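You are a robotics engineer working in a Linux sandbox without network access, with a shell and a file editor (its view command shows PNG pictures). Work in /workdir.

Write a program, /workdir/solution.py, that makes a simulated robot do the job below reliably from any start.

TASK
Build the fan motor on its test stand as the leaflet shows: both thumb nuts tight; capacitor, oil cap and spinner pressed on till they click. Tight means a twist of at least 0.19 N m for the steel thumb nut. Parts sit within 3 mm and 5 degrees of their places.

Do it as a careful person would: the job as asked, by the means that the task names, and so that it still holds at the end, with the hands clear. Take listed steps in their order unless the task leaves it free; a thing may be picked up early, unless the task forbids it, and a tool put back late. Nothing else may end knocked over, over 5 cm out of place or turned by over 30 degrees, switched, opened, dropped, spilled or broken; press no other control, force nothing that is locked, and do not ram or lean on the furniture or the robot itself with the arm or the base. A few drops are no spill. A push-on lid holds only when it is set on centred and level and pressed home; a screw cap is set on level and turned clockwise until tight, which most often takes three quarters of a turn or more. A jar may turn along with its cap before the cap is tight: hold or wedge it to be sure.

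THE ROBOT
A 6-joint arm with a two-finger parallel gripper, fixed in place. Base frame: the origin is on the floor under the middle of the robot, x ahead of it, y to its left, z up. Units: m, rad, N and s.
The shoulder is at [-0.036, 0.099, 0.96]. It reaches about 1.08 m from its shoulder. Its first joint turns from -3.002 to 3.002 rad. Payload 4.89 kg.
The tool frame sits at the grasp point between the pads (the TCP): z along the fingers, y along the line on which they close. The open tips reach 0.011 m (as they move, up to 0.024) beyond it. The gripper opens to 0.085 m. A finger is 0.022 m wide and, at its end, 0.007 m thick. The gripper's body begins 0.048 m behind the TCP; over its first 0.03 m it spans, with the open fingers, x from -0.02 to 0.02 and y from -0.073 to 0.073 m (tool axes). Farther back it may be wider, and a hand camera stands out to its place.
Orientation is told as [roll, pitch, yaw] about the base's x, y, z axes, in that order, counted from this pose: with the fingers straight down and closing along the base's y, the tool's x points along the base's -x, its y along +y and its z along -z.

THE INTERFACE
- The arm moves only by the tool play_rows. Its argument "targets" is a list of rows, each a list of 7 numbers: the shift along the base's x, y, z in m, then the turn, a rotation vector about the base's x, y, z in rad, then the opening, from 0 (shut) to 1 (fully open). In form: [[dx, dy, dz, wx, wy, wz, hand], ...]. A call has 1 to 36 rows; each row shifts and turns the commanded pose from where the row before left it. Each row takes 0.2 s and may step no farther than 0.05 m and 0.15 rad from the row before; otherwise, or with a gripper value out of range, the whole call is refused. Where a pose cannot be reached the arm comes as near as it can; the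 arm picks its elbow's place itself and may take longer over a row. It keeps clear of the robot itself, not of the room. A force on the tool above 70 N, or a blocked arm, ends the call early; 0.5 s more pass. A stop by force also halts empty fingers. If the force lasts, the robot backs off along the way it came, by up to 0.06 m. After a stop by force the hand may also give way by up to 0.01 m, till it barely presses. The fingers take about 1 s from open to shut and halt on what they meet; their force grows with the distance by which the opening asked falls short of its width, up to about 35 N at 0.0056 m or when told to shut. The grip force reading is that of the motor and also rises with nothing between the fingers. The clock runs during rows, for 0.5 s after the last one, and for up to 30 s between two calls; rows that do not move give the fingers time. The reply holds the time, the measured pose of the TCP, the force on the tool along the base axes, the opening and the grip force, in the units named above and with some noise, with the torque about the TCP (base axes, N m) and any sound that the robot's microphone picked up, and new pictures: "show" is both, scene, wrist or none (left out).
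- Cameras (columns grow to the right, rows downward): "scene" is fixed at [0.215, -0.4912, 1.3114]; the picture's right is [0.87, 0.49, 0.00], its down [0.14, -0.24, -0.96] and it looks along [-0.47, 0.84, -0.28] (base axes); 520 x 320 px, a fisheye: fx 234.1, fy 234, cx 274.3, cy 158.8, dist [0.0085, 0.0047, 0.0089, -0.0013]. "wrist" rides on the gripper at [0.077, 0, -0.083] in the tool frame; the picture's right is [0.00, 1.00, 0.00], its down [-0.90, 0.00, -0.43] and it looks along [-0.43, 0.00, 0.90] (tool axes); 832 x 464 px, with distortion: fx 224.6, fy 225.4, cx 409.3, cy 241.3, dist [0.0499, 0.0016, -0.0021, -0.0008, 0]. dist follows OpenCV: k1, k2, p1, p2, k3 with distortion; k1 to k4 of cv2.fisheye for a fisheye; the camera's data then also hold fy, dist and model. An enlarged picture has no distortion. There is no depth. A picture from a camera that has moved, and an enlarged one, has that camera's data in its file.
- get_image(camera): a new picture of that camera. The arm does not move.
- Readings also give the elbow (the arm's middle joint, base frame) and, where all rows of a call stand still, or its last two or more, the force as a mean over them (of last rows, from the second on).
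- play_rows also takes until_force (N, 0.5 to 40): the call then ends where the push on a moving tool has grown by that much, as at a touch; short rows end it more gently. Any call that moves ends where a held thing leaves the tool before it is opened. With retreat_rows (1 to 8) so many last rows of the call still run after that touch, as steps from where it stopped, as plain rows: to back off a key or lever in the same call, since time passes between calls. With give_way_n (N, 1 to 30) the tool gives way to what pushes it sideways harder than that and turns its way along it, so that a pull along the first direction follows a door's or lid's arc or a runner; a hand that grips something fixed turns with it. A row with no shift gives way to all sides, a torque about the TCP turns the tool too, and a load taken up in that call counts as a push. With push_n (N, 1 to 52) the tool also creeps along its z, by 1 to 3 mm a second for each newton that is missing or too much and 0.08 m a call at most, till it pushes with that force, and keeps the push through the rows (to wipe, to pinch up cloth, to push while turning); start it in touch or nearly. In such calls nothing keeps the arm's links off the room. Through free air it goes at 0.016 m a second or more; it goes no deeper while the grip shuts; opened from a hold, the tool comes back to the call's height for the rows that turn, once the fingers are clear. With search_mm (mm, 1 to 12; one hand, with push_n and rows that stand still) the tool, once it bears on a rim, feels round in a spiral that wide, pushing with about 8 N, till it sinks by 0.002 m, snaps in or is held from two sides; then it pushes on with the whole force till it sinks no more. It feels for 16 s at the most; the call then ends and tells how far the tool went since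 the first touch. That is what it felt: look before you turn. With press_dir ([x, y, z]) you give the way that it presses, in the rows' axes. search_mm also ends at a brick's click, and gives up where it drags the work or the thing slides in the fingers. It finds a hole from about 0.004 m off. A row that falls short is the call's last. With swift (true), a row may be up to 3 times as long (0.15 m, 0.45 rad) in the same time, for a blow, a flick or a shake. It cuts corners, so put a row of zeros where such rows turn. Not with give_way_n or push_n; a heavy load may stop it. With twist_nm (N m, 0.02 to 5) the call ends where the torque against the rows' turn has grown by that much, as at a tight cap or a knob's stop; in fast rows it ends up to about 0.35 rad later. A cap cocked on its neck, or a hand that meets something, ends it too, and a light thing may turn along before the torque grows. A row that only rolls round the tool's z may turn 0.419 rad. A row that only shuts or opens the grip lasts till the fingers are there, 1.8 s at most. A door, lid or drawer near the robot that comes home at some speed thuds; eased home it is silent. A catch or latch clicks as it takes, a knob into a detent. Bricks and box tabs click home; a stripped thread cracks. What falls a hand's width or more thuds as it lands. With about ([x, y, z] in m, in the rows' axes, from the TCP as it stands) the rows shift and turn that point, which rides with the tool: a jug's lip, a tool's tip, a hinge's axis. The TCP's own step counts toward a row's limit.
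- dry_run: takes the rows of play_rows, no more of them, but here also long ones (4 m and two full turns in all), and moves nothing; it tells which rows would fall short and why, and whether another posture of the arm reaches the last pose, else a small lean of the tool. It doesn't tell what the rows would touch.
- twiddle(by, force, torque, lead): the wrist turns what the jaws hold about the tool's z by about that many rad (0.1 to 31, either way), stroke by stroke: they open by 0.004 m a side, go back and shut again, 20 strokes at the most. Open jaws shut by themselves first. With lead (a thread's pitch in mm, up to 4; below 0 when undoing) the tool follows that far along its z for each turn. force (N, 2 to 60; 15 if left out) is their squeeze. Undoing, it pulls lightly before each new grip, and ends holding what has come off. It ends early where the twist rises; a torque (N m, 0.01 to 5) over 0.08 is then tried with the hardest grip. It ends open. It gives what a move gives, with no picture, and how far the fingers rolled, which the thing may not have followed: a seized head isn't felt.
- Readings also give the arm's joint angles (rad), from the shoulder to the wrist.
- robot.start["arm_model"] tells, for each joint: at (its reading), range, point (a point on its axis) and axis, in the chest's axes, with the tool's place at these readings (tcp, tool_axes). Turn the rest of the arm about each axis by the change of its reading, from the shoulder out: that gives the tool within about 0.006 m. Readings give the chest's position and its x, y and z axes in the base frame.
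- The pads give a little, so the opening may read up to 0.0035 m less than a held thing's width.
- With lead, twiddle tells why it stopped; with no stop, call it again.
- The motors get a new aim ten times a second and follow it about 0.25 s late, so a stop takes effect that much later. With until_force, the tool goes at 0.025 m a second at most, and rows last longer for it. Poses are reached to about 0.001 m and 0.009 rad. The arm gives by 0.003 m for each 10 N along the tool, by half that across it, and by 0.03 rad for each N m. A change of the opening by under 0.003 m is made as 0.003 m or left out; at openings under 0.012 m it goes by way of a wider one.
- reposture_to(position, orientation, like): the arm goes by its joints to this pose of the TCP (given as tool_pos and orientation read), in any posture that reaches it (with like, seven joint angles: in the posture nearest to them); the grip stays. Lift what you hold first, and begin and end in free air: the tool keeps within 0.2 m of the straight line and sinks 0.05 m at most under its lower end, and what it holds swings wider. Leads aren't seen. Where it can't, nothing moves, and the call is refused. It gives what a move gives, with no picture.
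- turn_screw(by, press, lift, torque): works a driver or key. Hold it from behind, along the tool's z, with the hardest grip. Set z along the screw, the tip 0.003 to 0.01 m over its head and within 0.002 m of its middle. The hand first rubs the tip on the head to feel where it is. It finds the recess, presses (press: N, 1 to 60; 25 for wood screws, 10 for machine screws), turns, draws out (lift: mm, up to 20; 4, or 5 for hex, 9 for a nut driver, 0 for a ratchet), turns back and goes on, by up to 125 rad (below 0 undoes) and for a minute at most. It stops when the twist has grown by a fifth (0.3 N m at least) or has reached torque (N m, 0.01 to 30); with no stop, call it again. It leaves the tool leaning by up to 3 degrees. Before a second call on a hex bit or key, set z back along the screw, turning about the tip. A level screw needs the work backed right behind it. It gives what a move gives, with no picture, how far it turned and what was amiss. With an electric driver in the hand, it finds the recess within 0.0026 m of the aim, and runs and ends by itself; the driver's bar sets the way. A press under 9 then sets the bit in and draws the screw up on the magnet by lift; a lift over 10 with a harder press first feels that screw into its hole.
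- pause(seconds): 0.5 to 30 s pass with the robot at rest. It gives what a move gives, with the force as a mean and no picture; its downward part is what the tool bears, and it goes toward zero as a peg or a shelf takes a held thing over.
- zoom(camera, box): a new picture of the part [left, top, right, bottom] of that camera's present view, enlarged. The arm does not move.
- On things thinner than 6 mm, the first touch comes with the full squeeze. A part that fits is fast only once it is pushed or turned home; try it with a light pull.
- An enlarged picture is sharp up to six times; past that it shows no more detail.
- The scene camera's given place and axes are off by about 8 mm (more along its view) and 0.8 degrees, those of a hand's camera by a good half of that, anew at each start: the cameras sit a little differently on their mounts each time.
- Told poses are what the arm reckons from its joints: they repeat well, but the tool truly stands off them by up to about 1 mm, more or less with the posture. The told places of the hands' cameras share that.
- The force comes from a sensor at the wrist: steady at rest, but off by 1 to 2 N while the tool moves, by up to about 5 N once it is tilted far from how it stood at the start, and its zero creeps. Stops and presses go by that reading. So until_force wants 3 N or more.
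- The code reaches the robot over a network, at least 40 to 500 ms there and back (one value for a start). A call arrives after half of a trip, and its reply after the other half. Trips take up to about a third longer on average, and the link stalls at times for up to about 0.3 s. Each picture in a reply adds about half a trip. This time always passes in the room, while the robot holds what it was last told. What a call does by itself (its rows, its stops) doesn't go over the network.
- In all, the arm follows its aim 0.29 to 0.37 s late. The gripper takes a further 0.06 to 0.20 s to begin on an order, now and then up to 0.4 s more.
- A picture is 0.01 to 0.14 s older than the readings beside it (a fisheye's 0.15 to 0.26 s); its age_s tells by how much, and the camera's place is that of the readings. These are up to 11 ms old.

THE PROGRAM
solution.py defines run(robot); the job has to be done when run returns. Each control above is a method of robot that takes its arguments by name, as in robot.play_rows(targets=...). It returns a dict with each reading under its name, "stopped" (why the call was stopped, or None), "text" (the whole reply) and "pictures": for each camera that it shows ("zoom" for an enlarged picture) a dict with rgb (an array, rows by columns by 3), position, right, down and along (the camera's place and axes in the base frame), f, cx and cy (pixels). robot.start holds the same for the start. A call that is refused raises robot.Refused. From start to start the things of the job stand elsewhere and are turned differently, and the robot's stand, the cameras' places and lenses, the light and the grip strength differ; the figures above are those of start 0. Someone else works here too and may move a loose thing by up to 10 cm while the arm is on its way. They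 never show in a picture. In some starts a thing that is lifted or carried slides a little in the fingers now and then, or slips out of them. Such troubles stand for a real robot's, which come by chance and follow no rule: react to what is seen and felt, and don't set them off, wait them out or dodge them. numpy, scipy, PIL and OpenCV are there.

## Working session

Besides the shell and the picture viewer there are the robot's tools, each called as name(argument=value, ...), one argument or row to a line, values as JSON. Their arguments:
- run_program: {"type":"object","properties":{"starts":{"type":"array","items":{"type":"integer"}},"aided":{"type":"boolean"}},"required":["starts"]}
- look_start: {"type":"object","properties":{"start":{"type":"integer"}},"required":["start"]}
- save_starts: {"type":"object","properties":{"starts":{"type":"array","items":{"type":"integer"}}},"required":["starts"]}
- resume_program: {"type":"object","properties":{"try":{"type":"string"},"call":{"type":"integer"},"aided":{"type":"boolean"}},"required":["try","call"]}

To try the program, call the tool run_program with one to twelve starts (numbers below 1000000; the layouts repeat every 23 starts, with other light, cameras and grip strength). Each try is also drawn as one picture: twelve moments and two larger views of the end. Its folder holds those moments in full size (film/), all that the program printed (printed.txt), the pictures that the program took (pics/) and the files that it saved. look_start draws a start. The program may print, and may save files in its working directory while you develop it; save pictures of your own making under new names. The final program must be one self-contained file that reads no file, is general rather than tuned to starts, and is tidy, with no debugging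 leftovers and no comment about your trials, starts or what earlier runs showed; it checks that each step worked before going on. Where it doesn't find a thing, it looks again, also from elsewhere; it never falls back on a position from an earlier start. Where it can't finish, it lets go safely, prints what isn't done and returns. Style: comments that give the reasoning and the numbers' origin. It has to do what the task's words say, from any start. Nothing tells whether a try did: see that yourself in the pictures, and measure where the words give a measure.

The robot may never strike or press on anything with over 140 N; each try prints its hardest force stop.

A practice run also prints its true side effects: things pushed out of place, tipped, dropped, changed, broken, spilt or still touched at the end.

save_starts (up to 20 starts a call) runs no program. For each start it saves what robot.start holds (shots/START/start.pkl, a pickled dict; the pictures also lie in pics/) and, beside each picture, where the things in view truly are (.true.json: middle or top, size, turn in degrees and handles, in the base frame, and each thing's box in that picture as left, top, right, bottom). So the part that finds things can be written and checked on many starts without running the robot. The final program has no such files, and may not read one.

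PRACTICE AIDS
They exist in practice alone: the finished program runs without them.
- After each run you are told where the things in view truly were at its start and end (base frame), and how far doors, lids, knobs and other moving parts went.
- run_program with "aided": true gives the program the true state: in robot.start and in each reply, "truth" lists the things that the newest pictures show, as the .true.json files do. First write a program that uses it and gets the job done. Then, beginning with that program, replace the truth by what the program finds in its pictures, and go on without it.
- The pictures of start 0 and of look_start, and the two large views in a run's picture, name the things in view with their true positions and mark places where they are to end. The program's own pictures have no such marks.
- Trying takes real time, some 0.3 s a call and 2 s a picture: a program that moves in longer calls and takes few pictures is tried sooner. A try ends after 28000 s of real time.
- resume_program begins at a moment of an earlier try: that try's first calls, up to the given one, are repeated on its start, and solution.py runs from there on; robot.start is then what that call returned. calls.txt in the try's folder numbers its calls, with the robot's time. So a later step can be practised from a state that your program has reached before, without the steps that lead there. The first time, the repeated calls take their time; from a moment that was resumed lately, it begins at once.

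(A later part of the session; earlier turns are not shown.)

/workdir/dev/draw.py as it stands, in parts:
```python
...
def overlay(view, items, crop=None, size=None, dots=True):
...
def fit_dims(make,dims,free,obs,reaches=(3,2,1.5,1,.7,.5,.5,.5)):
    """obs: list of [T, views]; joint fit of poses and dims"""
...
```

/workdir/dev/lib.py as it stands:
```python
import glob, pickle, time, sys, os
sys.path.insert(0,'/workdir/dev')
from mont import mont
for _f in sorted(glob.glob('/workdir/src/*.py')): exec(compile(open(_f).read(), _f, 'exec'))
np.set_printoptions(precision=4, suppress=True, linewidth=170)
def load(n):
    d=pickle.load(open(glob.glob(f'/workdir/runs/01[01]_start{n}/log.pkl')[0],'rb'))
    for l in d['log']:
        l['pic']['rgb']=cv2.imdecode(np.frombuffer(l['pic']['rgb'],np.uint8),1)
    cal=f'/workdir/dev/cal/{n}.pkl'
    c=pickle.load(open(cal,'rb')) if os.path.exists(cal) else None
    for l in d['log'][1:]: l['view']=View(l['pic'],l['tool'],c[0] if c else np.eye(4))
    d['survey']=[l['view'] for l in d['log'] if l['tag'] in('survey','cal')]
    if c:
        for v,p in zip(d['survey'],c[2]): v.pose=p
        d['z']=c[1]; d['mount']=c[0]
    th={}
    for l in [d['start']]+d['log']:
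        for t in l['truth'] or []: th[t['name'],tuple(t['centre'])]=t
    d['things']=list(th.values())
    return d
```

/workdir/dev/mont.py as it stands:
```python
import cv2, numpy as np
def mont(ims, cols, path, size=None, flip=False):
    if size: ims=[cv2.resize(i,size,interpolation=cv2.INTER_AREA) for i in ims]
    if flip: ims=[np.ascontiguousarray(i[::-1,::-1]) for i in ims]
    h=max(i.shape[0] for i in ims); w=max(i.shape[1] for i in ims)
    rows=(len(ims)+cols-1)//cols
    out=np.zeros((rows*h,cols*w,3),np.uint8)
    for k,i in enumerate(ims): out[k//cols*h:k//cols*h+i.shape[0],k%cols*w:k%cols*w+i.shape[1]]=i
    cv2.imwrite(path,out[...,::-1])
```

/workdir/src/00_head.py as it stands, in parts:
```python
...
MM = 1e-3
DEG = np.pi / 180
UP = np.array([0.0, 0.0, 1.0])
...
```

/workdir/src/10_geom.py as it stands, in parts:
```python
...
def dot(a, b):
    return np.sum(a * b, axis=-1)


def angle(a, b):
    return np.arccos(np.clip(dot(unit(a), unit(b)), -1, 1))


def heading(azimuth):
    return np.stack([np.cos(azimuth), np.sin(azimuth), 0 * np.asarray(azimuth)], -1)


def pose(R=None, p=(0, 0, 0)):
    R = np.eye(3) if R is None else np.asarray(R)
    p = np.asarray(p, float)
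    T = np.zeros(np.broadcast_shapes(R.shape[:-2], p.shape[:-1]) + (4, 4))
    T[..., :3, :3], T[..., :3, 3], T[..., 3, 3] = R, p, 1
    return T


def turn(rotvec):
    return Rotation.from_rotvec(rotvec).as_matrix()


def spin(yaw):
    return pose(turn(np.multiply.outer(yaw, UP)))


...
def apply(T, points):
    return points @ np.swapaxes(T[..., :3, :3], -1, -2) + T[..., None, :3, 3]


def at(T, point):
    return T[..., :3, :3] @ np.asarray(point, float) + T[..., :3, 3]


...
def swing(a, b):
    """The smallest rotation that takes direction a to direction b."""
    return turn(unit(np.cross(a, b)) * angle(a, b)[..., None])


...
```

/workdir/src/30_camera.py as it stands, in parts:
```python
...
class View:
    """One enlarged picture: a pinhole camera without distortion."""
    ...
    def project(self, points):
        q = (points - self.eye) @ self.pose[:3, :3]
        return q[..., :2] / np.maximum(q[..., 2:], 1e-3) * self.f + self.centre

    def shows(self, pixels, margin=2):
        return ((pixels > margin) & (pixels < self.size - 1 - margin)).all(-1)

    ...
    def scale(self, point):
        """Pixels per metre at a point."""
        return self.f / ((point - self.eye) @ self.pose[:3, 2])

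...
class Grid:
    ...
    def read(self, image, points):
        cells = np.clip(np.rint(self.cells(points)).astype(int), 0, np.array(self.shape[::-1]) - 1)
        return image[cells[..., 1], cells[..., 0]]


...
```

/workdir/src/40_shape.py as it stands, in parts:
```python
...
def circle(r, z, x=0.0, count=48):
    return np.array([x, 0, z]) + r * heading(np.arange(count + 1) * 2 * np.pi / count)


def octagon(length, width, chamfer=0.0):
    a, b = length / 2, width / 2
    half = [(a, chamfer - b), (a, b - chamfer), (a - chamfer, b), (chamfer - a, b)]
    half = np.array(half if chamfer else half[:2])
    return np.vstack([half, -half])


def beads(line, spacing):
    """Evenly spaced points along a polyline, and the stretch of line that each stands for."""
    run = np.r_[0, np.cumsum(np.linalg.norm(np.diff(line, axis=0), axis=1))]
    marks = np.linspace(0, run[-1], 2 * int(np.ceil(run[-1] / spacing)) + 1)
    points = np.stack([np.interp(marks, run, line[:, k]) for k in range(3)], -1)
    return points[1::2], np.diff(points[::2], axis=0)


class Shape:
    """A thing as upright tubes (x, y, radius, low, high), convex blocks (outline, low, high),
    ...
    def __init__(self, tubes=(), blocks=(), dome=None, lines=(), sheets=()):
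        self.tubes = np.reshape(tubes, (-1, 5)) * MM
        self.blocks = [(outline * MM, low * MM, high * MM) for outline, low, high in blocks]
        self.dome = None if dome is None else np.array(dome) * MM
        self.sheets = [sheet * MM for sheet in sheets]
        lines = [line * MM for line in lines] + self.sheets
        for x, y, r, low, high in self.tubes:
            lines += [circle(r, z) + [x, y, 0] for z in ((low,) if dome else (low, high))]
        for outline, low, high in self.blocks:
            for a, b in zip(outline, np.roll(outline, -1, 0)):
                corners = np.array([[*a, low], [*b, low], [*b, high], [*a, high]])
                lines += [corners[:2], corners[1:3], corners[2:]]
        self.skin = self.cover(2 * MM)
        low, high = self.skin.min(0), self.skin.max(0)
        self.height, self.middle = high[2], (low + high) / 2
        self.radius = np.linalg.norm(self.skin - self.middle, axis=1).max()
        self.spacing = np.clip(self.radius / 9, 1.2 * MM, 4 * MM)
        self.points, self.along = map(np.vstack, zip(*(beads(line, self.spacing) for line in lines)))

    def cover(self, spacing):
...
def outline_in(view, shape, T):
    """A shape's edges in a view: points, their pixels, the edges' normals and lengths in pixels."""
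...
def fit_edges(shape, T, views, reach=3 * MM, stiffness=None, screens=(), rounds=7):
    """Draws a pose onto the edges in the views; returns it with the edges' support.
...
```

View /workdir/pics/v.png

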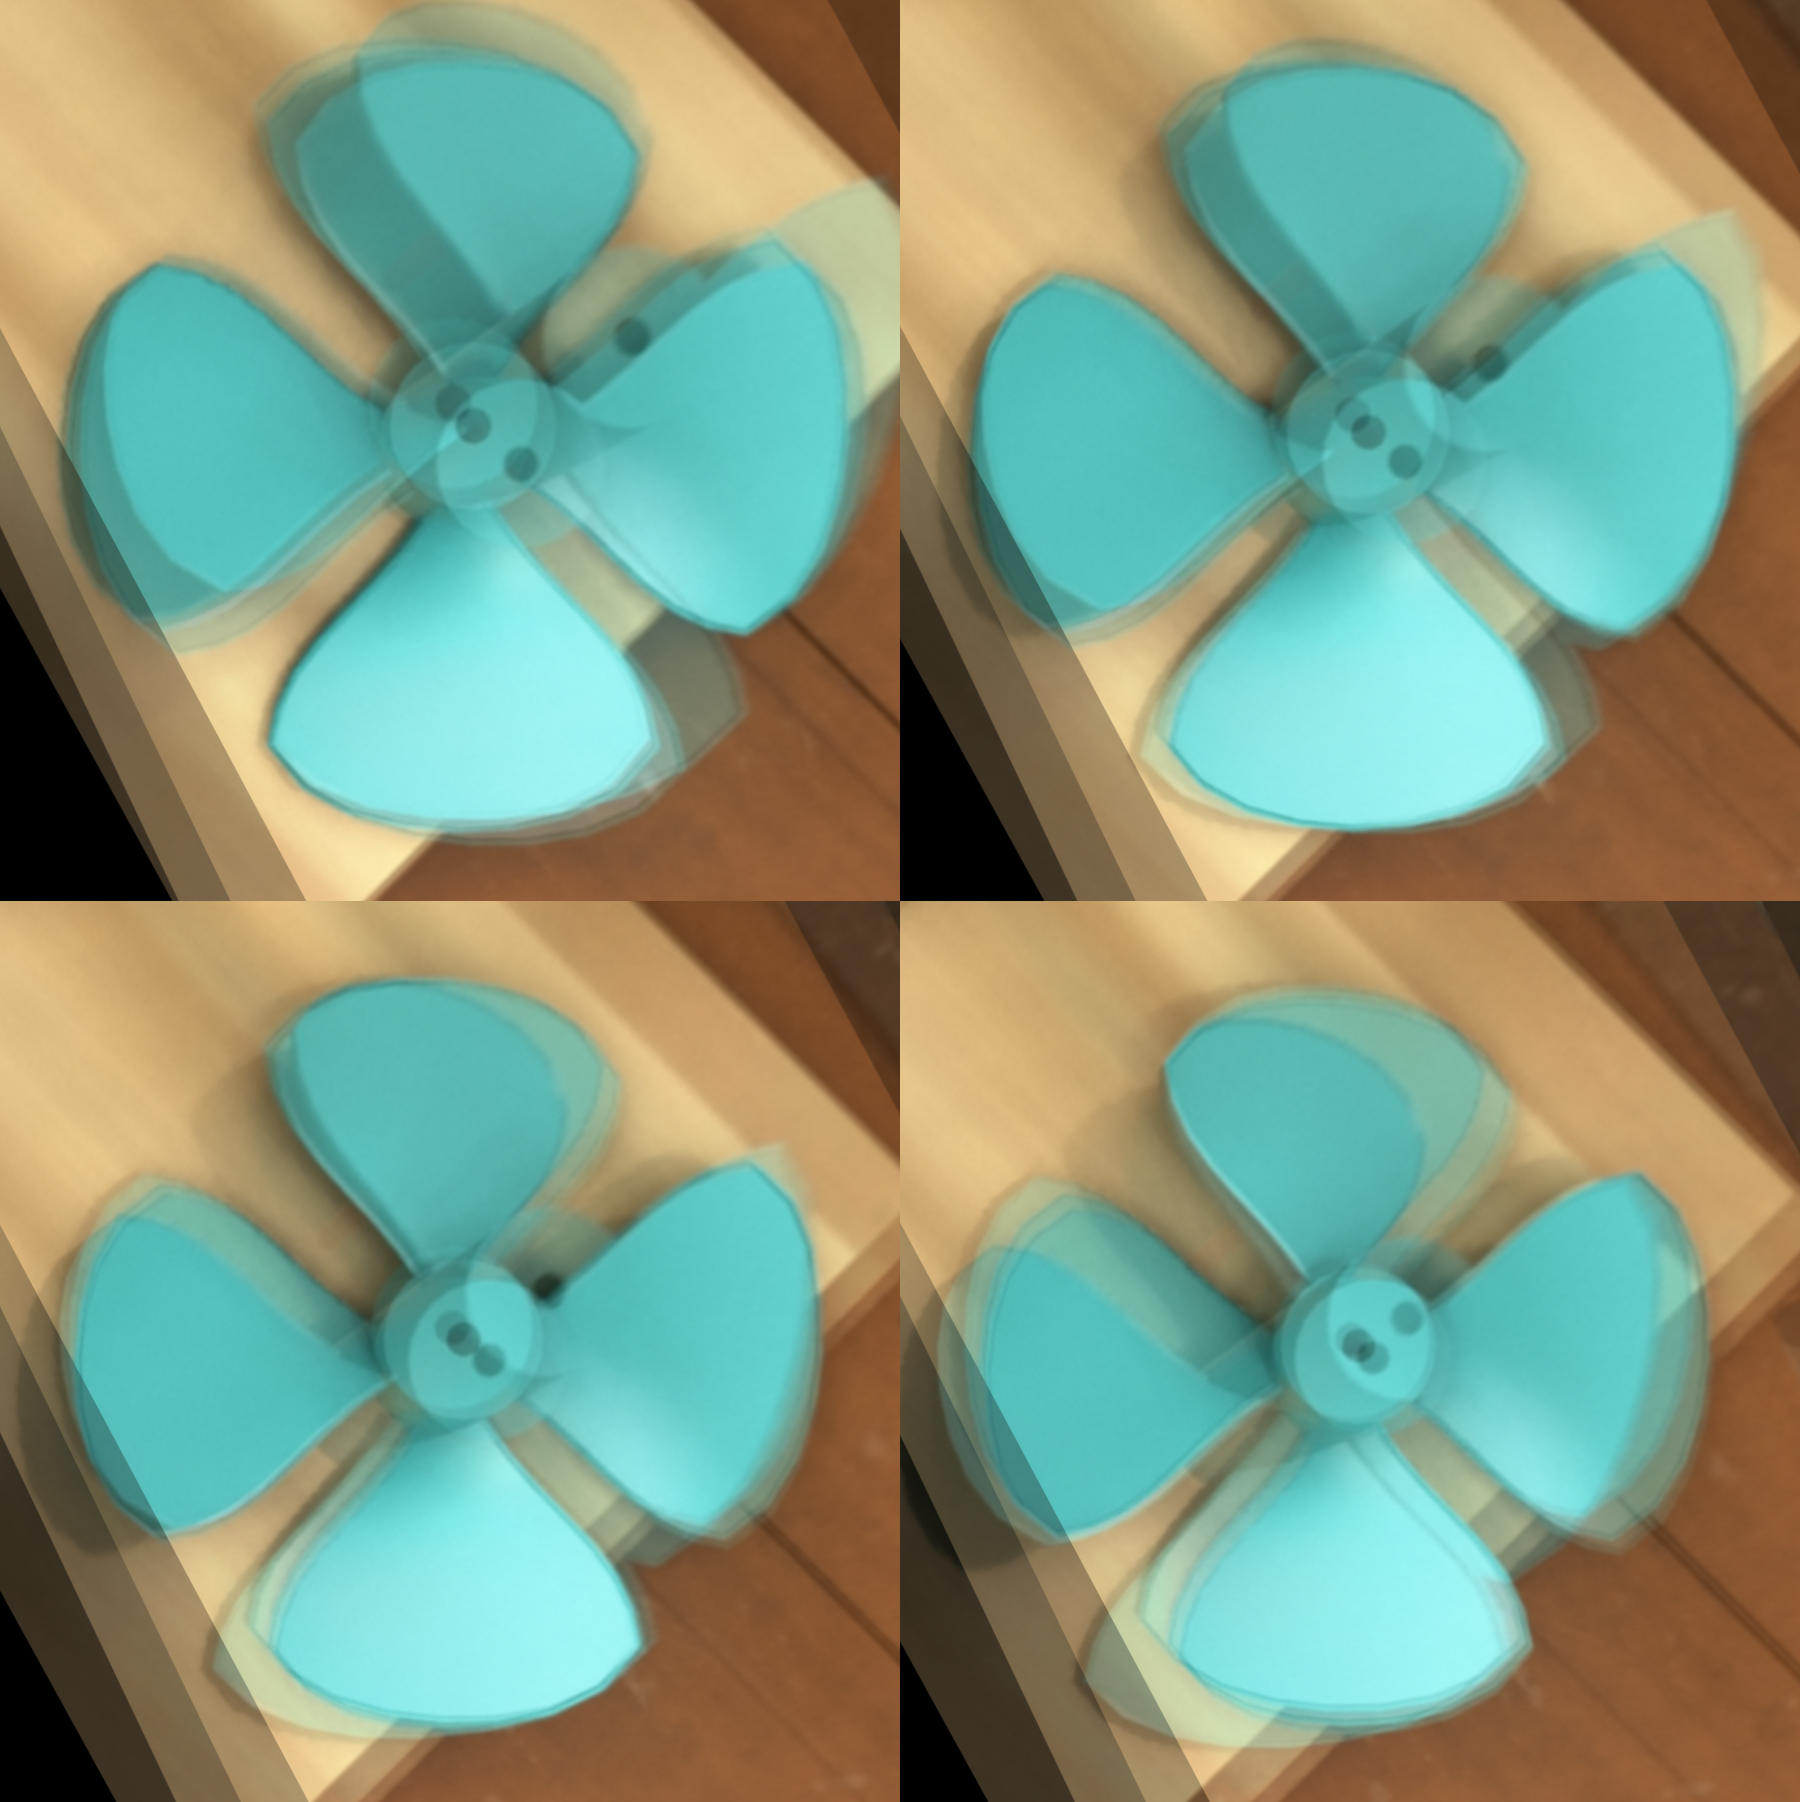

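```bash
cd /workdir && cat > dev/t3.py <<'E'
from draw import *
d=load(0)
fan=[l['view'] for l in d['log'] if 'fan' in l['tag']]
L=pickle.load(open('/workdir/runs/007_start0/log.pkl','rb'))['log']
vs=fan+[View(L[k]['pic'],None,d['mount']) for k in (26,27)]
def mk(y0,y1,y2,x3,y3,x4,y4,x5,x6,zc,h0,h1,h2,h3,h4,h5,r,h,b):
    half=np.array([(13,y0,h0),(30,y1,h1),(47,y2,h2),(x3,y3,h3),(x4,y4,h4),(x5,15,h5)])
    o=np.vstack([half*[1,-1,-1],[(x6,0,0)],half[::-1],half[:1]*[1,-1,-1]])+[0,0,zc]
    return Shape([(0,0,r,0,h)],lines=[circle(b,h)],sheets=[apply(spin(k*np.pi/2),o) for k in range(4)])
dims=dict(y0=8,y1=21,y2=33,x3=59,y3=37.5,x4=69,y4=27,x5=74,x6=76,zc=9,h0=4,h1=6,h2=8,h3=8,h4=5,h5=3,r=15,h=28,b=3.1)
T=pose(turn([.0216,.004,0]),[.817,.3724,.7701])
obs=[[T,vs]]
dims=fit_dims(mk,dims,[k for k in dims if k!='h'],obs,(3,3,2,2,1.5,1,1,.7,.5,.5))
print({k:round(v,2) for k,v in dims.items()}); S=mk(**dims); T,s,_=fit_edges(S,obs[0][0],vs,1*MM); print(T,s)
mont([overlay(v,[(S,T,(255,0,0))]) for v in vs],2,'pics/v.png')
E
export OMP_NUM_THREADS=1 OPENBLAS_NUM_THREADS=1; time python3 dev/t3.py
```

```text
{'y0': np.float64(5.59), 'y1': np.float64(20.41), 'y2': np.float64(34.39), 'x3': np.float64(59.02), 'y3': np.float64(37.19), 'x4': np.float64(69.3), 'y4': np.float64(27.58), 'x5': np.float64(74.24), 'x6': np.float64(76.02), 'zc': np.float64(10.55), 'h0': np.float64(5.31), 'h1': np.float64(5.66), 'h2': np.float64(6.79), 'h3': np.float64(7.35), 'h4': np.float64(4.72), 'h5': np.float64(2.51), 'r': np.float64(15.01), 'h': 28, 'b': np.float64(2.91)}
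[[ 1.     -0.0034  0.0031  0.817 ]
 [ 0.0034  0.9998 -0.017   0.3722]
 [-0.003   0.017   0.9999  0.7701]
 [ 0.      0.      0.      1.    ]] 0.7070955971577847
real	0m3.272s
user	0m3.147s
sys	0m0.120s
```

View /workdir/pics/v.png

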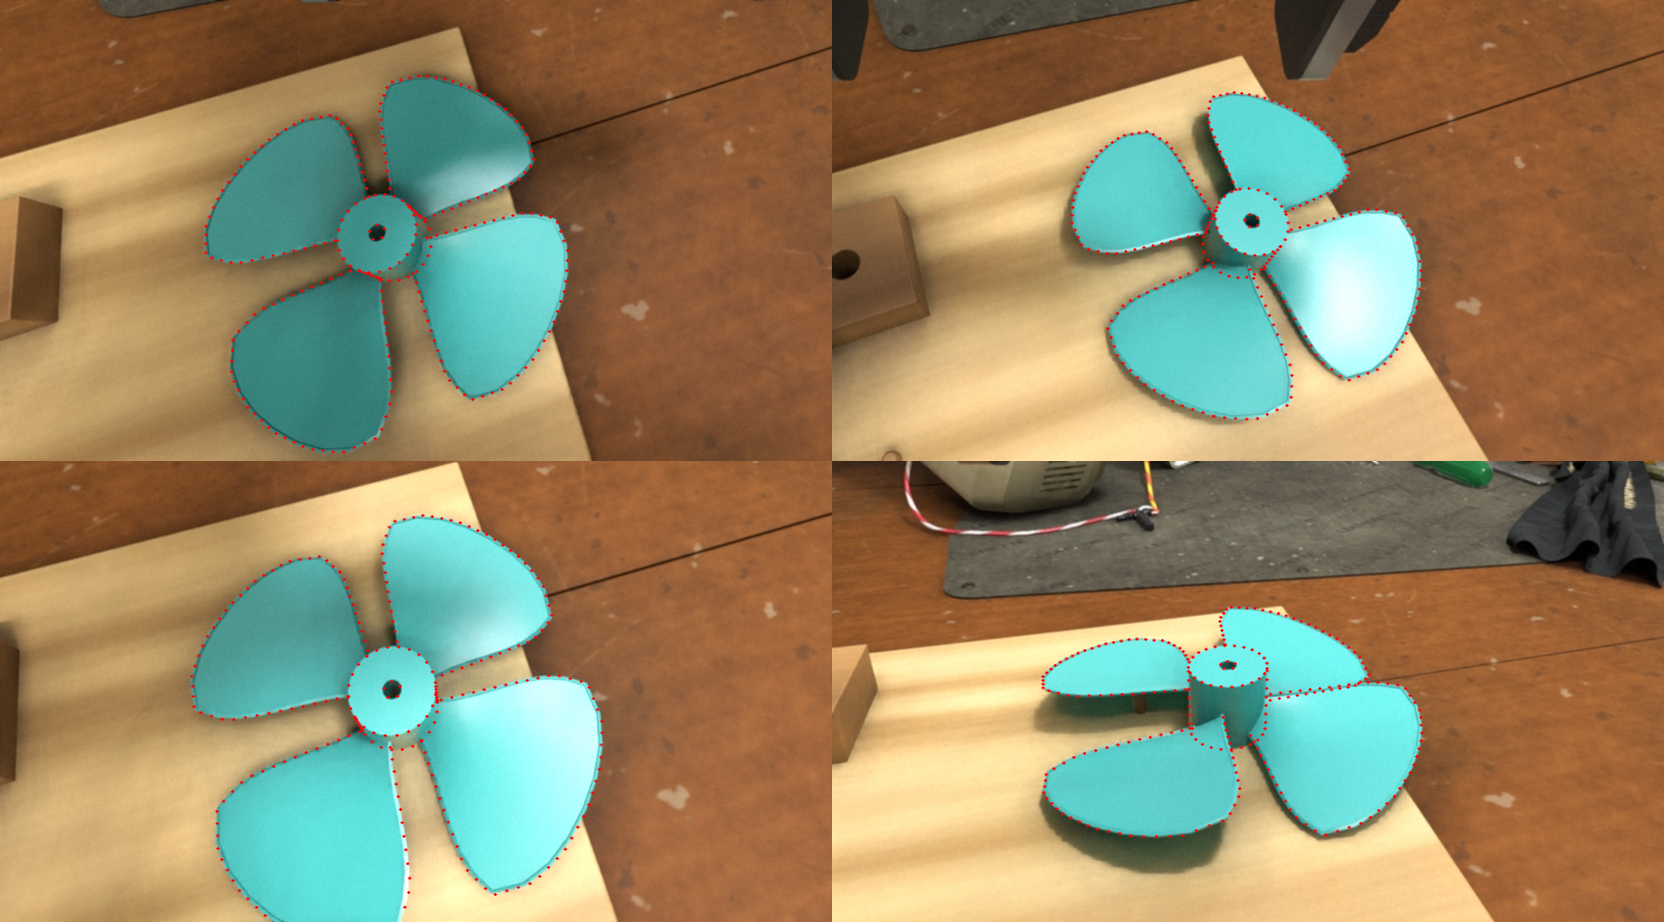

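```bash
cd /workdir && python3 - <<'E'
s=open('src/40_shape.py').read()
s=s.replace('''        self.points, self.along = map(np.vstack, zip(*(beads(line, self.spacing) for line in lines)))
''','''        marks = [beads(line, self.spacing, min(len(line) // 3, 16)) for line in lines]
        self.points, self.along = map(np.vstack, zip(*marks))
''')
s=s.replace('def beads(line, spacing):','def beads(line, spacing, least=1):').replace('2 * int(np.ceil(run[-1] / spacing)) + 1)','2 * max(int(np.ceil(run[-1] / spacing)), least) + 1)')
s+='''def edge_responses(view, centre, cell, half):
    """Around a point, at one pixel to the cell: how clearly an edge runs each of eight ways."""
    k = 1 / (cell * view.scale(centre))
    corner = view.project(centre) - half / k
    tone = cv2.GaussianBlur(view.tone, (0, 0), 0.4 / k) if k < 0.7 else view.tone
    tone = cv2.warpAffine(tone, k * np.c_[np.eye(2), -corner], (2 * half + 1,) * 2,
                          borderMode=cv2.BORDER_REPLICATE)
    gx, gy = (cv2.Sobel(tone, cv2.CV_32F, *d) / 4 for d in ((1, 0), (0, 1)))
    xx, xy, yy = dot(gx, gx), dot(gx, gy), dot(gy, gy)
    clear = np.clip((np.sqrt(xx + yy) - 0.04) / 0.14, 0, 1)
    maps = []
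    for c, s, _ in heading(np.arange(8) * np.pi / 8):
        share = (c * c * xx + 2 * c * s * xy + s * s * yy) / (xx + yy + 1e-9)
        found = np.float32(clear * share ** 6)
        maps.append(0.4 * found + 0.6 * cv2.dilate(found, np.ones((3, 3))))
    return np.uint8(255 * np.array(maps)), corner, k


def scan(shape, turns, centre, span, views, keep=4):
    """Tries a shape in all these turns at all places within span of a centre; gives the best poses."""
    cell = np.clip(shape.radius / 18, 0.8 * MM, 2.5 * MM)
    steps = int(np.ceil(span / cell))
    offsets = cell * np.mgrid[(slice(-steps, steps + 1),) * 3].reshape(3, -1).T
    offsets = offsets[np.linalg.norm(offsets, axis=1) <= 1.05 * steps * cell]
    poses = pose(turns, centre - turns @ shape.middle)
    scores = np.zeros((len(poses), len(offsets)), np.float32)
    reach = steps + 2
    for view in views:
        half = int(1.3 * shape.radius / cell) + reach
        maps, corner, k = edge_responses(view, centre, cell, half)
        patches = np.lib.stride_tricks.sliding_window_view(maps, (2 * reach + 1,) * 2, (1, 2))
        moves = (view.project(centre + offsets) - view.project(centre)) * k
        du, dv = np.clip(np.rint(moves).astype(int) + reach, 0, 2 * reach).T
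        for first in range(0, len(poses), 200):
            _, pixels, normals, length = outline_in(view, shape, poses[first:first + 200])
            # Each outline is thinned to 64 points, evenly by length.
            run = np.cumsum(length, axis=1)
            picks = (run[:, None] < run[:, -1:, None] * (np.arange(64)[:, None] + 0.5) / 64).sum(2)
            pixels, normals = (np.take_along_axis(v, picks[..., None], 1) for v in (pixels, normals))
            way = np.rint(np.arctan2(normals[..., 1], normals[..., 0]) * 8 / np.pi).astype(int) % 8
            u, v = np.clip(np.rint((pixels - corner) * k).astype(int) - reach, 0, 2 * (half - reach)).T
            share = patches[way, v.T, u.T].sum(1, dtype=np.uint16)[:, dv, du] / (64 * 255)
            scores[first:first + 200] += (share - 0.25) * np.sqrt(run[:, -1:] * k)
    place, best = scores.argmax(1), scores.max(1)
    poses[:, :3, 3] += offsets[place]
    probes = apply(poses, shape.middle + shape.radius * np.array([[0, 0, 0], [0, 0, 1.0]]))
    chosen = []
    while len(chosen) < keep and np.isfinite(best).any():
        chosen.append(best.argmax())
        best[np.linalg.norm(probes - probes[chosen[-1]], axis=2).max(1) < 0.4 * shape.radius] = -np.inf
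    return poses[chosen]


'''
open('src/40_shape.py','w').write(s)
E
cat > src/50_parts.py <<'E'
# ----------------------------------------------------------------- the parts
# Sizes in mm, measured on the parts themselves. Each part's origin is the middle of its foot
# as it sits in the motor, and brackets and stator have their holes on the x axis.

STUDS = (-36, 36)
SOCKET = (64, -38)


class Kind:
    """A kind of part. It looks the same after a turn about z by 2 pi / folds (0: by any turn),
    and a reversible one may go in either way up."""

    def __init__(self, name, shape, count=1, folds=0, reversible=False):
        self.name, self.shape, self.count = name, shape, count
        self.folds, self.reversible = folds, reversible

    def turns(self, least, most):
        """Rotations that cover all tilts between two angles, finely enough for a scan."""
        step = np.clip(5 * MM / self.shape.radius, 5 * DEG, 15 * DEG)
        most = min(most, 90 * DEG) if self.reversible else most
        axes = [np.cos(tilt) * UP + np.sin(tilt) * heading(azimuth)
                for tilt in np.linspace(least, most, int(np.ceil((most - least) / step)) + 1)
                for azimuth in np.linspace(0, 2 * np.pi, int(2 * np.pi * np.sin(tilt) / step) + 1, False)]
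        tilts = swing(UP, np.array(axes) + [1e-6, 0, 0])
        yaws = np.arange(0, 2 * np.pi / self.folds, 0.7 * step) if self.folds else np.zeros(1)
        return (tilts[:, None] @ spin(yaws)[:, :3, :3]).reshape(-1, 3, 3)


def ring(radius, height, bore):
    return Shape([(0, 0, radius, 0, height)], lines=[circle(bore, 0), circle(bore, height)])


def bracket(plate, posts):
    """A plate 6 thick with a bearing seat on top and a post round each hole."""
    seat = plate + 12
    return Shape([(x, 0, 7, *posts) for x in STUDS] + [(0, 0, 12, plate + 6, seat)],
                 [(octagon(88, 36), plate, plate + 6)],
                 lines=[circle(3.45, z, x) for x in STUDS for z in (0, max(posts[1], plate + 6))]
                 + [circle(8.05, seat), circle(4.7, plate)])


def blade(quarter):
    edge = np.array([(13, 5.6, 5.3), (30, 20.4, 5.7), (47, 34.4, 6.8), (59, 37.2, 7.3),
                     (69.3, 27.6, 4.7), (74.2, 15, 2.5)])
    rim = np.vstack([edge[:1], edge * [1, -1, -1], [(76, 0, 0)], edge[::-1]]) + 10.5 * UP
    return apply(spin(quarter * np.pi / 2), rim)


STAND = Kind("test stand", Shape(
    [(x, 0, 3, 14, 104) for x in STUDS] + [(*SOCKET, 16.5, 14, 24.4)], [(octagon(170, 120), 0, 14)],
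    lines=[circle(13.4, 24.4) + [*SOCKET, 0]]), folds=1)
CAPACITOR = Kind("capacitor", Shape([(0, 0, 13, 0, 40)], lines=[circle(13, 22), circle(13, 32)]))
MOUNT = Kind("rubber mount", ring(9, 14, 3.45), 2, reversible=True)
REAR = Kind("red bracket", bracket(0, (6, 24)), folds=2)
BEARING = Kind("bearing", ring(7.75, 14, 4.15), 2, reversible=True)
FELT = Kind("felt ring", ring(14, 7, 8.2), 2, reversible=True)
STATOR = Kind("stator", Shape(
    [(0, 0, 27.7, 0, 7), (0, 0, 27.7, 25, 31.5)], [(octagon(86, 58, 15), 7, 25)],
    lines=[circle(3.47, z, x) for x in STUDS for z in (7, 25)] + [circle(21.3, z) for z in (0, 31.5)]),
    folds=2, reversible=True)
ROTOR = Kind("rotor", Shape([(0, 0, 4, 0, 19), (0, 0, 19, 19, 43), (0, 0, 4, 43, 80), (0, 0, 3, 80, 120)]))
SPACER = Kind("spacer", ring(7.1, 11, 4.25), reversible=True)
FRONT = Kind("silver bracket", bracket(15, (0, 15)), folds=2)
NUT = Kind("thumb nut", Shape([(0, 0, 7, 0, 8), (0, 0, 12.5, 8, 19)],
                              lines=[circle(3.25, 0), circle(3.25, 19)]), 2)
CAP = Kind("oil cap", Shape([(0, 0, 17.15, 0, 17)], lines=[circle(4.85, 17), circle(14.5, 0)]))
FAN = Kind("fan blade", Shape([(0, 0, 15, 0, 28)], lines=[circle(3, 0), circle(3, 28)],
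                              sheets=[blade(k) for k in range(4)]), folds=4)
SPINNER = Kind("spinner", Shape([(0, 0, 10, 0, 10)], dome=(10, 10, 20), lines=[circle(3, 0)]))
KINDS = (CAPACITOR, MOUNT, REAR, BEARING, FELT, STATOR, ROTOR, SPACER, FRONT, NUT, CAP, FAN, SPINNER)


E
cat >> dev/lib.py <<'E'
TRUE={'motor test stand':STAND,'run capacitor':CAPACITOR,'rubber mount':MOUNT,'red rear':REAR,'sleeve bearing':BEARING,'felt ring':FELT,'wound stator':STATOR,'cage rotor':ROTOR,'yellow spacer':SPACER,'silver front':FRONT,'thumb nut':NUT,'oil cap':CAP,'fan blade':FAN,'spinner':SPINNER}
def kind_of(name):
    for k,v in TRUE.items():
        if k in name: return v
def seeing(views,c,r=0.01): return [v for v in views if v.shows(v.project(np.array(c)),r*v.scale(np.array(c)))]
E
cat > dev/t4.py <<'E'
from draw import *
out={}
for n in map(int,sys.argv[1:]):
    d=load(n); res=[]; t0=time.time()
    for t in d['things']:
        K=kind_of(t['name'])
        if not K: continue
        c=np.array(t['centre'])+[-.001,.001,0]
        close=[l['view'] for l in d['log'] if l.get('thing') and l['thing']['centre']==t['centre']]
        vs=close+seeing(d['survey'],c,.005)
        tl=t['tilt']*DEG
        if K.reversible and tl>np.pi/2: tl=np.pi-tl
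        P=scan(K.shape,K.turns(tl,tl),c,.005,vs)
        f=[fit_edges(K.shape,T,vs,max(2*MM,K.shape.radius/14)) for T in P]
        T,s,tot=max(f,key=lambda x:x[1])
        res.append((K.name,T,s,t))
        e=(at(T,K.shape.middle)-c)/MM; a=angle(T[:3,2],UP)/DEG
        if np.linalg.norm(e)>2.5 or min(abs(a-t['tilt']),abs(180-a-t['tilt']))>3: print(n,K.name,len(vs),e.round(1),round(a),t['tilt'],round(s,2))
    pickle.dump(res,open(f'dev/cal/fit{n}.pkl','wb')); print(n,'time',round(time.time()-t0))
E
export OMP_NUM_THREADS=1 OPENBLAS_NUM_THREADS=1; (python3 dev/t4.py $(seq 0 2 22) > /tmp/a.txt 2>&1 &  python3 dev/t4.py $(seq 1 2 22) > /tmp/b.txt 2>&1; wait); cat /tmp/a.txt /tmp/b.txt
```

```text
0 time 7
2 test stand 11 [ 2.2 -1.4  0.1] 0 0 0.65
2 bearing 13 [ 2.2 -1.4  1. ] 1 0 0.79
2 felt ring 7 [ 2.  -1.3  1.5] 2 0 0.84
2 rotor 6 [ 2.7 -1.   1.1] 88 90 0.56
2 spacer 8 [ 2.  -0.8  1.5] 3 0 0.75
2 thumb nut 10 [ 2.2 -1.   1.1] 1 0 0.73
2 thumb nut 6 [ 1.9 -1.5  0.9] 1 0 0.71
2 spinner 8 [ 1.6 -1.6  4.4] 18 0 0.5
2 time 4
4 time 3
6 spacer 10 [ 1.9 -0.8  1.3] 90 90 0.61
6 thumb nut 7 [ 1.5 -0.5  0.1] 6 3 0.64
6 time 5
8 test stand 11 [ 2.7 -0.7  0.1] 0 0 0.62
8 rubber mount 6 [ 2.8 -0.1  0.6] 2 0 0.78
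8 rubber mount 6 [ 3.  -0.5  0.2] 1 0 0.76
8 red bracket 9 [ 2.9 -0.3  1. ] 11 11 0.76
8 bearing 7 [ 2.6 -0.5  0.8] 1 0 0.78
8 felt ring 8 [ 2.3 -0.   1.3] 1 0 0.85
8 felt ring 7 [ 2.8 -0.3  1. ] 2 0 0.83
8 stator 9 [ 2.8 -0.7  0.4] 0 0 0.65
8 rotor 8 [ 2.9 -0.8  1.4] 0 0 0.54
8 spacer 9 [ 2.8 -0.2  1.5] 2 0 0.82
8 silver bracket 6 [2.4 0.2 0.7] 0 0 0.72
8 fan blade 6 [ 2.7 -0.5  0.7] 0 0 0.79
8 thumb nut 11 [2.6 0.  1.4] 2 0 0.66
8 thumb nut 9 [ 2.6 -0.9  1.1] 2 0 0.8
8 oil cap 5 [ 2.6 -0.8  1. ] 1 0 0.81
8 time 4
10 spinner 2 [-1.  0.  5.] 19 0 0.76
10 time 3
12 time 5
14 spinner 6 [ 1.  -1.2  2.8] 11 0 0.57
14 time 4
16 test stand 7 [ 3.2 -0.6  0.7] 0 0 0.66
16 red bracket 10 [ 2.5 -0.6  0.9] 0 0 0.74
16 bearing 8 [ 2.3 -0.6  1. ] 1 0 0.8
16 felt ring 5 [ 2.4 -0.5  1.8] 1 0 0.79
16 bearing 5 [ 2.3 -0.5  1.2] 0 0 0.79
16 felt ring 5 [ 2.9 -0.9  1.5] 1 0 0.87
16 stator 6 [ 2.5 -0.8  0.8] 0 0 0.69
16 rotor 5 [ 2.2 -1.6  2.5] 92 94 0.47
16 spacer 12 [ 2.3 -0.4  1.7] 1 0 0.8
16 silver bracket 7 [ 2.7 -0.2  1.1] 0 0 0.71
16 fan blade 5 [ 3.  -0.8  1.1] 0 0 0.77
16 thumb nut 11 [ 2.4 -0.5  1.7] 2 0 0.67
16 thumb nut 6 [ 2.8 -0.5  1.4] 2 0 0.76
16 oil cap 6 [ 3.  -1.1  1.3] 0 0 0.81
16 spinner 8 [ 2.  -1.8  4.6] 23 0 0.55
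16 rubber mount 7 [ 2.7 -0.2  1.2] 90 90 0.51
16 time 3
18 red bracket 9 [ 2.7 -1.3  0.1] 0 0 0.82
18 bearing 8 [ 2.2 -1.5  0.2] 0 0 0.87
18 felt ring 6 [ 2.7 -1.2  0.7] 1 0 0.84
18 bearing 8 [ 2.1 -1.4  0.3] 0 0 0.83
18 rotor 8 [ 2.1 -1.   0.9] 0 0 0.51
18 silver bracket 5 [ 2.9 -1.4  0.7] 0 0 0.7
18 thumb nut 8 [ 2.7 -1.2  0.8] 1 0 0.79
18 thumb nut 5 [ 2.8 -1.   0.1] 2 4 0.77
18 oil cap 6 [ 2.6 -1.4  0.3] 26 26 0.86
18 spinner 7 [ 2.2 -1.8  2.7] 8 0 0.47
18 capacitor 4 [ 2.5 -0.6  0.5] 88 90 0.77
18 time 5
20 bearing 8 [ 0.6 -2.6 -0.2] 0 0 0.7
20 fan blade 6 [ 0.6 -2.5 -0.5] 9 10 0.75
20 spinner 4 [ 0.4 -1.5  2.2] 10 0 0.49
20 time 6
22 test stand 9 [ 2.2 -1.3 -0.2] 0 0 0.65
22 rubber mount 6 [ 2.5 -1.  -0.2] 1 0 0.82
22 rubber mount 6 [ 2.3 -1.8 -0.3] 1 0 0.75
22 red bracket 7 [ 2.9 -1.8  0.7] 10 10 0.77
22 bearing 8 [ 2.3 -2.   0.4] 0 0 0.8
22 felt ring 7 [ 2.1 -1.4  1. ] 1 0 0.77
22 bearing 6 [ 2.5 -1.3  0.3] 0 0 0.75
22 felt ring 4 [ 2.6 -1.7  0.5] 1 0 0.87
22 stator 12 [ 2.5 -1.7  0.3] 0 0 0.69
22 rotor 6 [ 2.3 -1.8  1.6] 0 0 0.51
22 spacer 9 [ 2.7 -1.5  1.4] 2 0 0.78
22 silver bracket 7 [ 2.3 -1.6  0.8] 0 0 0.69
22 fan blade 6 [ 2.9 -1.6  0.5] 7 7 0.75
22 thumb nut 2 [ 2.4 -1.1  0.4] 5 4 0.78
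22 thumb nut 5 [ 2.7 -1.1  1.2] 1 0 0.72
22 oil cap 6 [ 2.5 -1.   1.2] 0 0 0.85
22 time 4
1 felt ring 7 [-0.5 -2.2  1.1] 1 0 0.86
1 time 7
3 time 4
5 test stand 8 [ 2.2 -1.6 -0.5] 0 0 0.65
5 rubber mount 13 [ 1.7 -2.1  0.9] 90 90 0.78
5 red bracket 7 [ 1.6 -2.   1.1] 18 18 0.75
5 felt ring 4 [ 1.8 -2.   1.3] 1 0 0.77
5 bearing 7 [ 2.4 -1.7  0.7] 0 0 0.85
5 felt ring 4 [ 2.3 -1.3  1. ] 1 0 0.9
5 rotor 13 [ 2.4 -1.1  1.2] 0 0 0.49
5 spacer 12 [ 2.5 -1.9  1.4] 1 0 0.85
5 silver bracket 8 [ 1.9 -2.1  0.3] 54 54 0.78
5 fan blade 6 [ 2.6 -2.3  1.1] 10 10 0.72
5 thumb nut 6 [ 2.4 -1.8  1.2] 1 0 0.69
5 thumb nut 5 [ 2.1 -1.5  1.5] 1 0 0.74
5 oil cap 8 [ 2.5 -1.3  1.2] 0 0 0.89
5 time 10
7 rotor 5 [ 1.4 -1.4  1.6] 0 0 0.57
7 fan blade 5 [ 1.  -2.3  1. ] 9 10 0.78
7 thumb nut 5 [ 1.9 -2.   0.2] 2 0 0.67
7 spinner 5 [ 1.4 -2.8  0.8] 33 31 0.47
7 time 4
9 thumb nut 7 [-1.4  0.7  0.2] 86 90 0.53
9 time 5
11 time 5
13 fan blade 7 [ 1.7 -1.8  0.5] 1 1 0.77
13 time 4
15 red bracket 8 [ 0.3 -2.6  0.7] 16 16 0.79
15 bearing 8 [ 1.  -2.2  0.8] 0 0 0.84
15 felt ring 6 [ 0.4 -2.2  1.3] 1 0 0.86
15 rotor 11 [ 0.9 -1.8  1.5] 0 0 0.55
15 thumb nut 10 [ 0.9 -2.3  1.2] 1 0 0.8
15 thumb nut 8 [ 0.9 -2.2  1. ] 2 0 0.73
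15 time 5
17 spinner 4 [-0.6  1.   6.1] 19 29 0.5
17 time 3
19 spinner 4 [-1.3 -1.5  3.8] 78 90 0.57
19 time 3
21 time 5
```

```bash
cd /workdir && cat > dev/t5.py <<'E'
from draw import *
models={
'rotor':(lambda r0,z0,r,z1,r1,z2,r2,h:Shape([(0,0,r0,0,z0),(0,0,r,z0,z1),(0,0,r1,z1,z2),(0,0,r2,z2,h)]),dict(r0=4,z0=19,r=19,z1=43,r1=4,z2=80,r2=3,h=120),[1,2,6,9,11,14,20,21,0,4]),
'capacitor':(lambda r,h,a,b,c:Shape([(0,0,r,0,h)],lines=[circle(r,a),circle(r,b),circle(c,h)]),dict(r=13,h=40,a=22,b=32,c=11),[2,7,17,18]),
'spinner':(lambda r,a,h:Shape([(0,0,r,0,a)],dome=(r,a,h)),dict(r=10,a=10,h=20),[2,7,16,17,19,10,14,18,20]),
'test stand':(lambda a,b,t,s,r,h,x,y,ro,ri,hs:Shape([(q,0,r,t,h) for q in(-s,s)]+[(x,y,ro,t,hs)],[(octagon(a,b),0,t)],lines=[circle(ri,hs)+[x,y,0]]),dict(a=170,b=120,t=14,s=36,r=3,h=104,x=64,y=-38,ro=16.5,ri=13.4,hs=24.4),[0,1,2,3,4,5,7,8]),
'thumb nut':(lambda rc,z,r,h,b:Shape([(0,0,rc,0,z),(0,0,r,z,h)],lines=[circle(b,0),circle(b,h)]),dict(rc=7,z=8,r=12.5,h=19,b=3.25),[7,9,6,22]),
'oil cap':(lambda r,h,b:ring(r,h,b),dict(r=17.15,h=17,b=4.85),[6,14,18,21,0,1]),
'bearing':(lambda r,h,b:ring(r,h,b),dict(r=7.75,h=14,b=4.15),[8,13,0,1]),
'rubber mount':(lambda r,h,b:ring(r,h,b),dict(r=9,h=14,b=3.45),[3,5,16,17]),
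'spacer':(lambda r,h,b:ring(r,h,b),dict(r=7.1,h=11,b=4.25),[6,12,0,1]),
'felt ring':(lambda r,h,b:ring(r,h,b),dict(r=14,h=7,b=8.2),[0,1,2,3]),
}
ims=[]
for name in sys.argv[1:]:
    name=[k for k in models if name in k][0]
    mk,dims,ns=models[name]; obs=[]
    for n in ns:
        d=load(n)
        for nm,T,s,t in pickle.load(open(f'dev/cal/fit{n}.pkl','rb')):
            if nm!=name: continue
            close=[l['view'] for l in d['log'] if l.get('thing') and l['thing']['centre']==t['centre']]
            obs.append([T,close+seeing(d['survey'],t['centre'],.005)]); sz=t['size']
        del d
    dims=fit_dims(mk,dims,list(dims),obs,(4,3,3,2,2,1.5,1,1,.7,.5,.5,.5) if name in('rotor','spinner','capacitor') else (1.5,1,1,.7,.5,.5,.5))
    print(name,sz,{k:round(float(v),2) for k,v in dims.items()}); S=mk(**dims)
    for o in obs[:6]: ims.append(overlay(o[1][1],[(S,o[0])],(at(o[0],S.middle),S.radius*1.2),310))
    ims+=[ims[-1]*0]*(-len(ims)%6)
mont(ims,6,'pics/v.png')
E
export OMP_NUM_THREADS=1 OPENBLAS_NUM_THREADS=1; time python3 dev/t5.py cap oil bearing mount spacer felt; python3 dev/t5.py rotor capac spinner stand nut
```

```text
capacitor [0.026, 0.026, 0.04] {'r': 12.85, 'h': 40.12, 'a': 21.72, 'b': 32.15, 'c': 12.02}
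oil cap [0.034, 0.034, 0.017] {'r': 17.18, 'h': 16.78, 'b': 4.71}
bearing [0.016, 0.016, 0.014] {'r': 7.76, 'h': 13.88, 'b': 4.05}
rubber mount [0.018, 0.018, 0.014] {'r': 8.94, 'h': 13.66, 'b': 3.38}
spacer [0.014, 0.014, 0.011] {'r': 7.07, 'h': 11.27, 'b': 4.07}
felt ring [0.028, 0.028, 0.007] {'r': 14.12, 'h': 6.79, 'b': 8.02}
rotor [0.039, 0.039, 0.12] {'r0': 3.46, 'z0': 18.91, 'r': 18.61, 'z1': 42.96, 'r1': 3.88, 'z2': 80.95, 'r2': 2.56, 'h': 119.66}
capacitor [0.026, 0.026, 0.04] {'r': 12.85, 'h': 40.12, 'a': 21.72, 'b': 32.15, 'c': 12.02}
spinner [0.022, 0.022, 0.02] {'r': 10.2, 'a': 6.71, 'h': 16.72}
test stand [0.17, 0.12, 0.104] {'a': 169.47, 'b': 120.0, 't': 12.48, 's': 36.01, 'r': 2.84, 'h': 102.8, 'x': 63.98, 'y': -40.03, 'ro': 16.58, 'ri': 13.13, 'hs': 23.15}
thumb nut [0.025, 0.025, 0.019] {'rc': 6.97, 'z': 7.99, 'r': 12.58, 'h': 19.2, 'b': 3.13}
real	0m26.078s
user	0m23.710s
sys	0m2.340s
```

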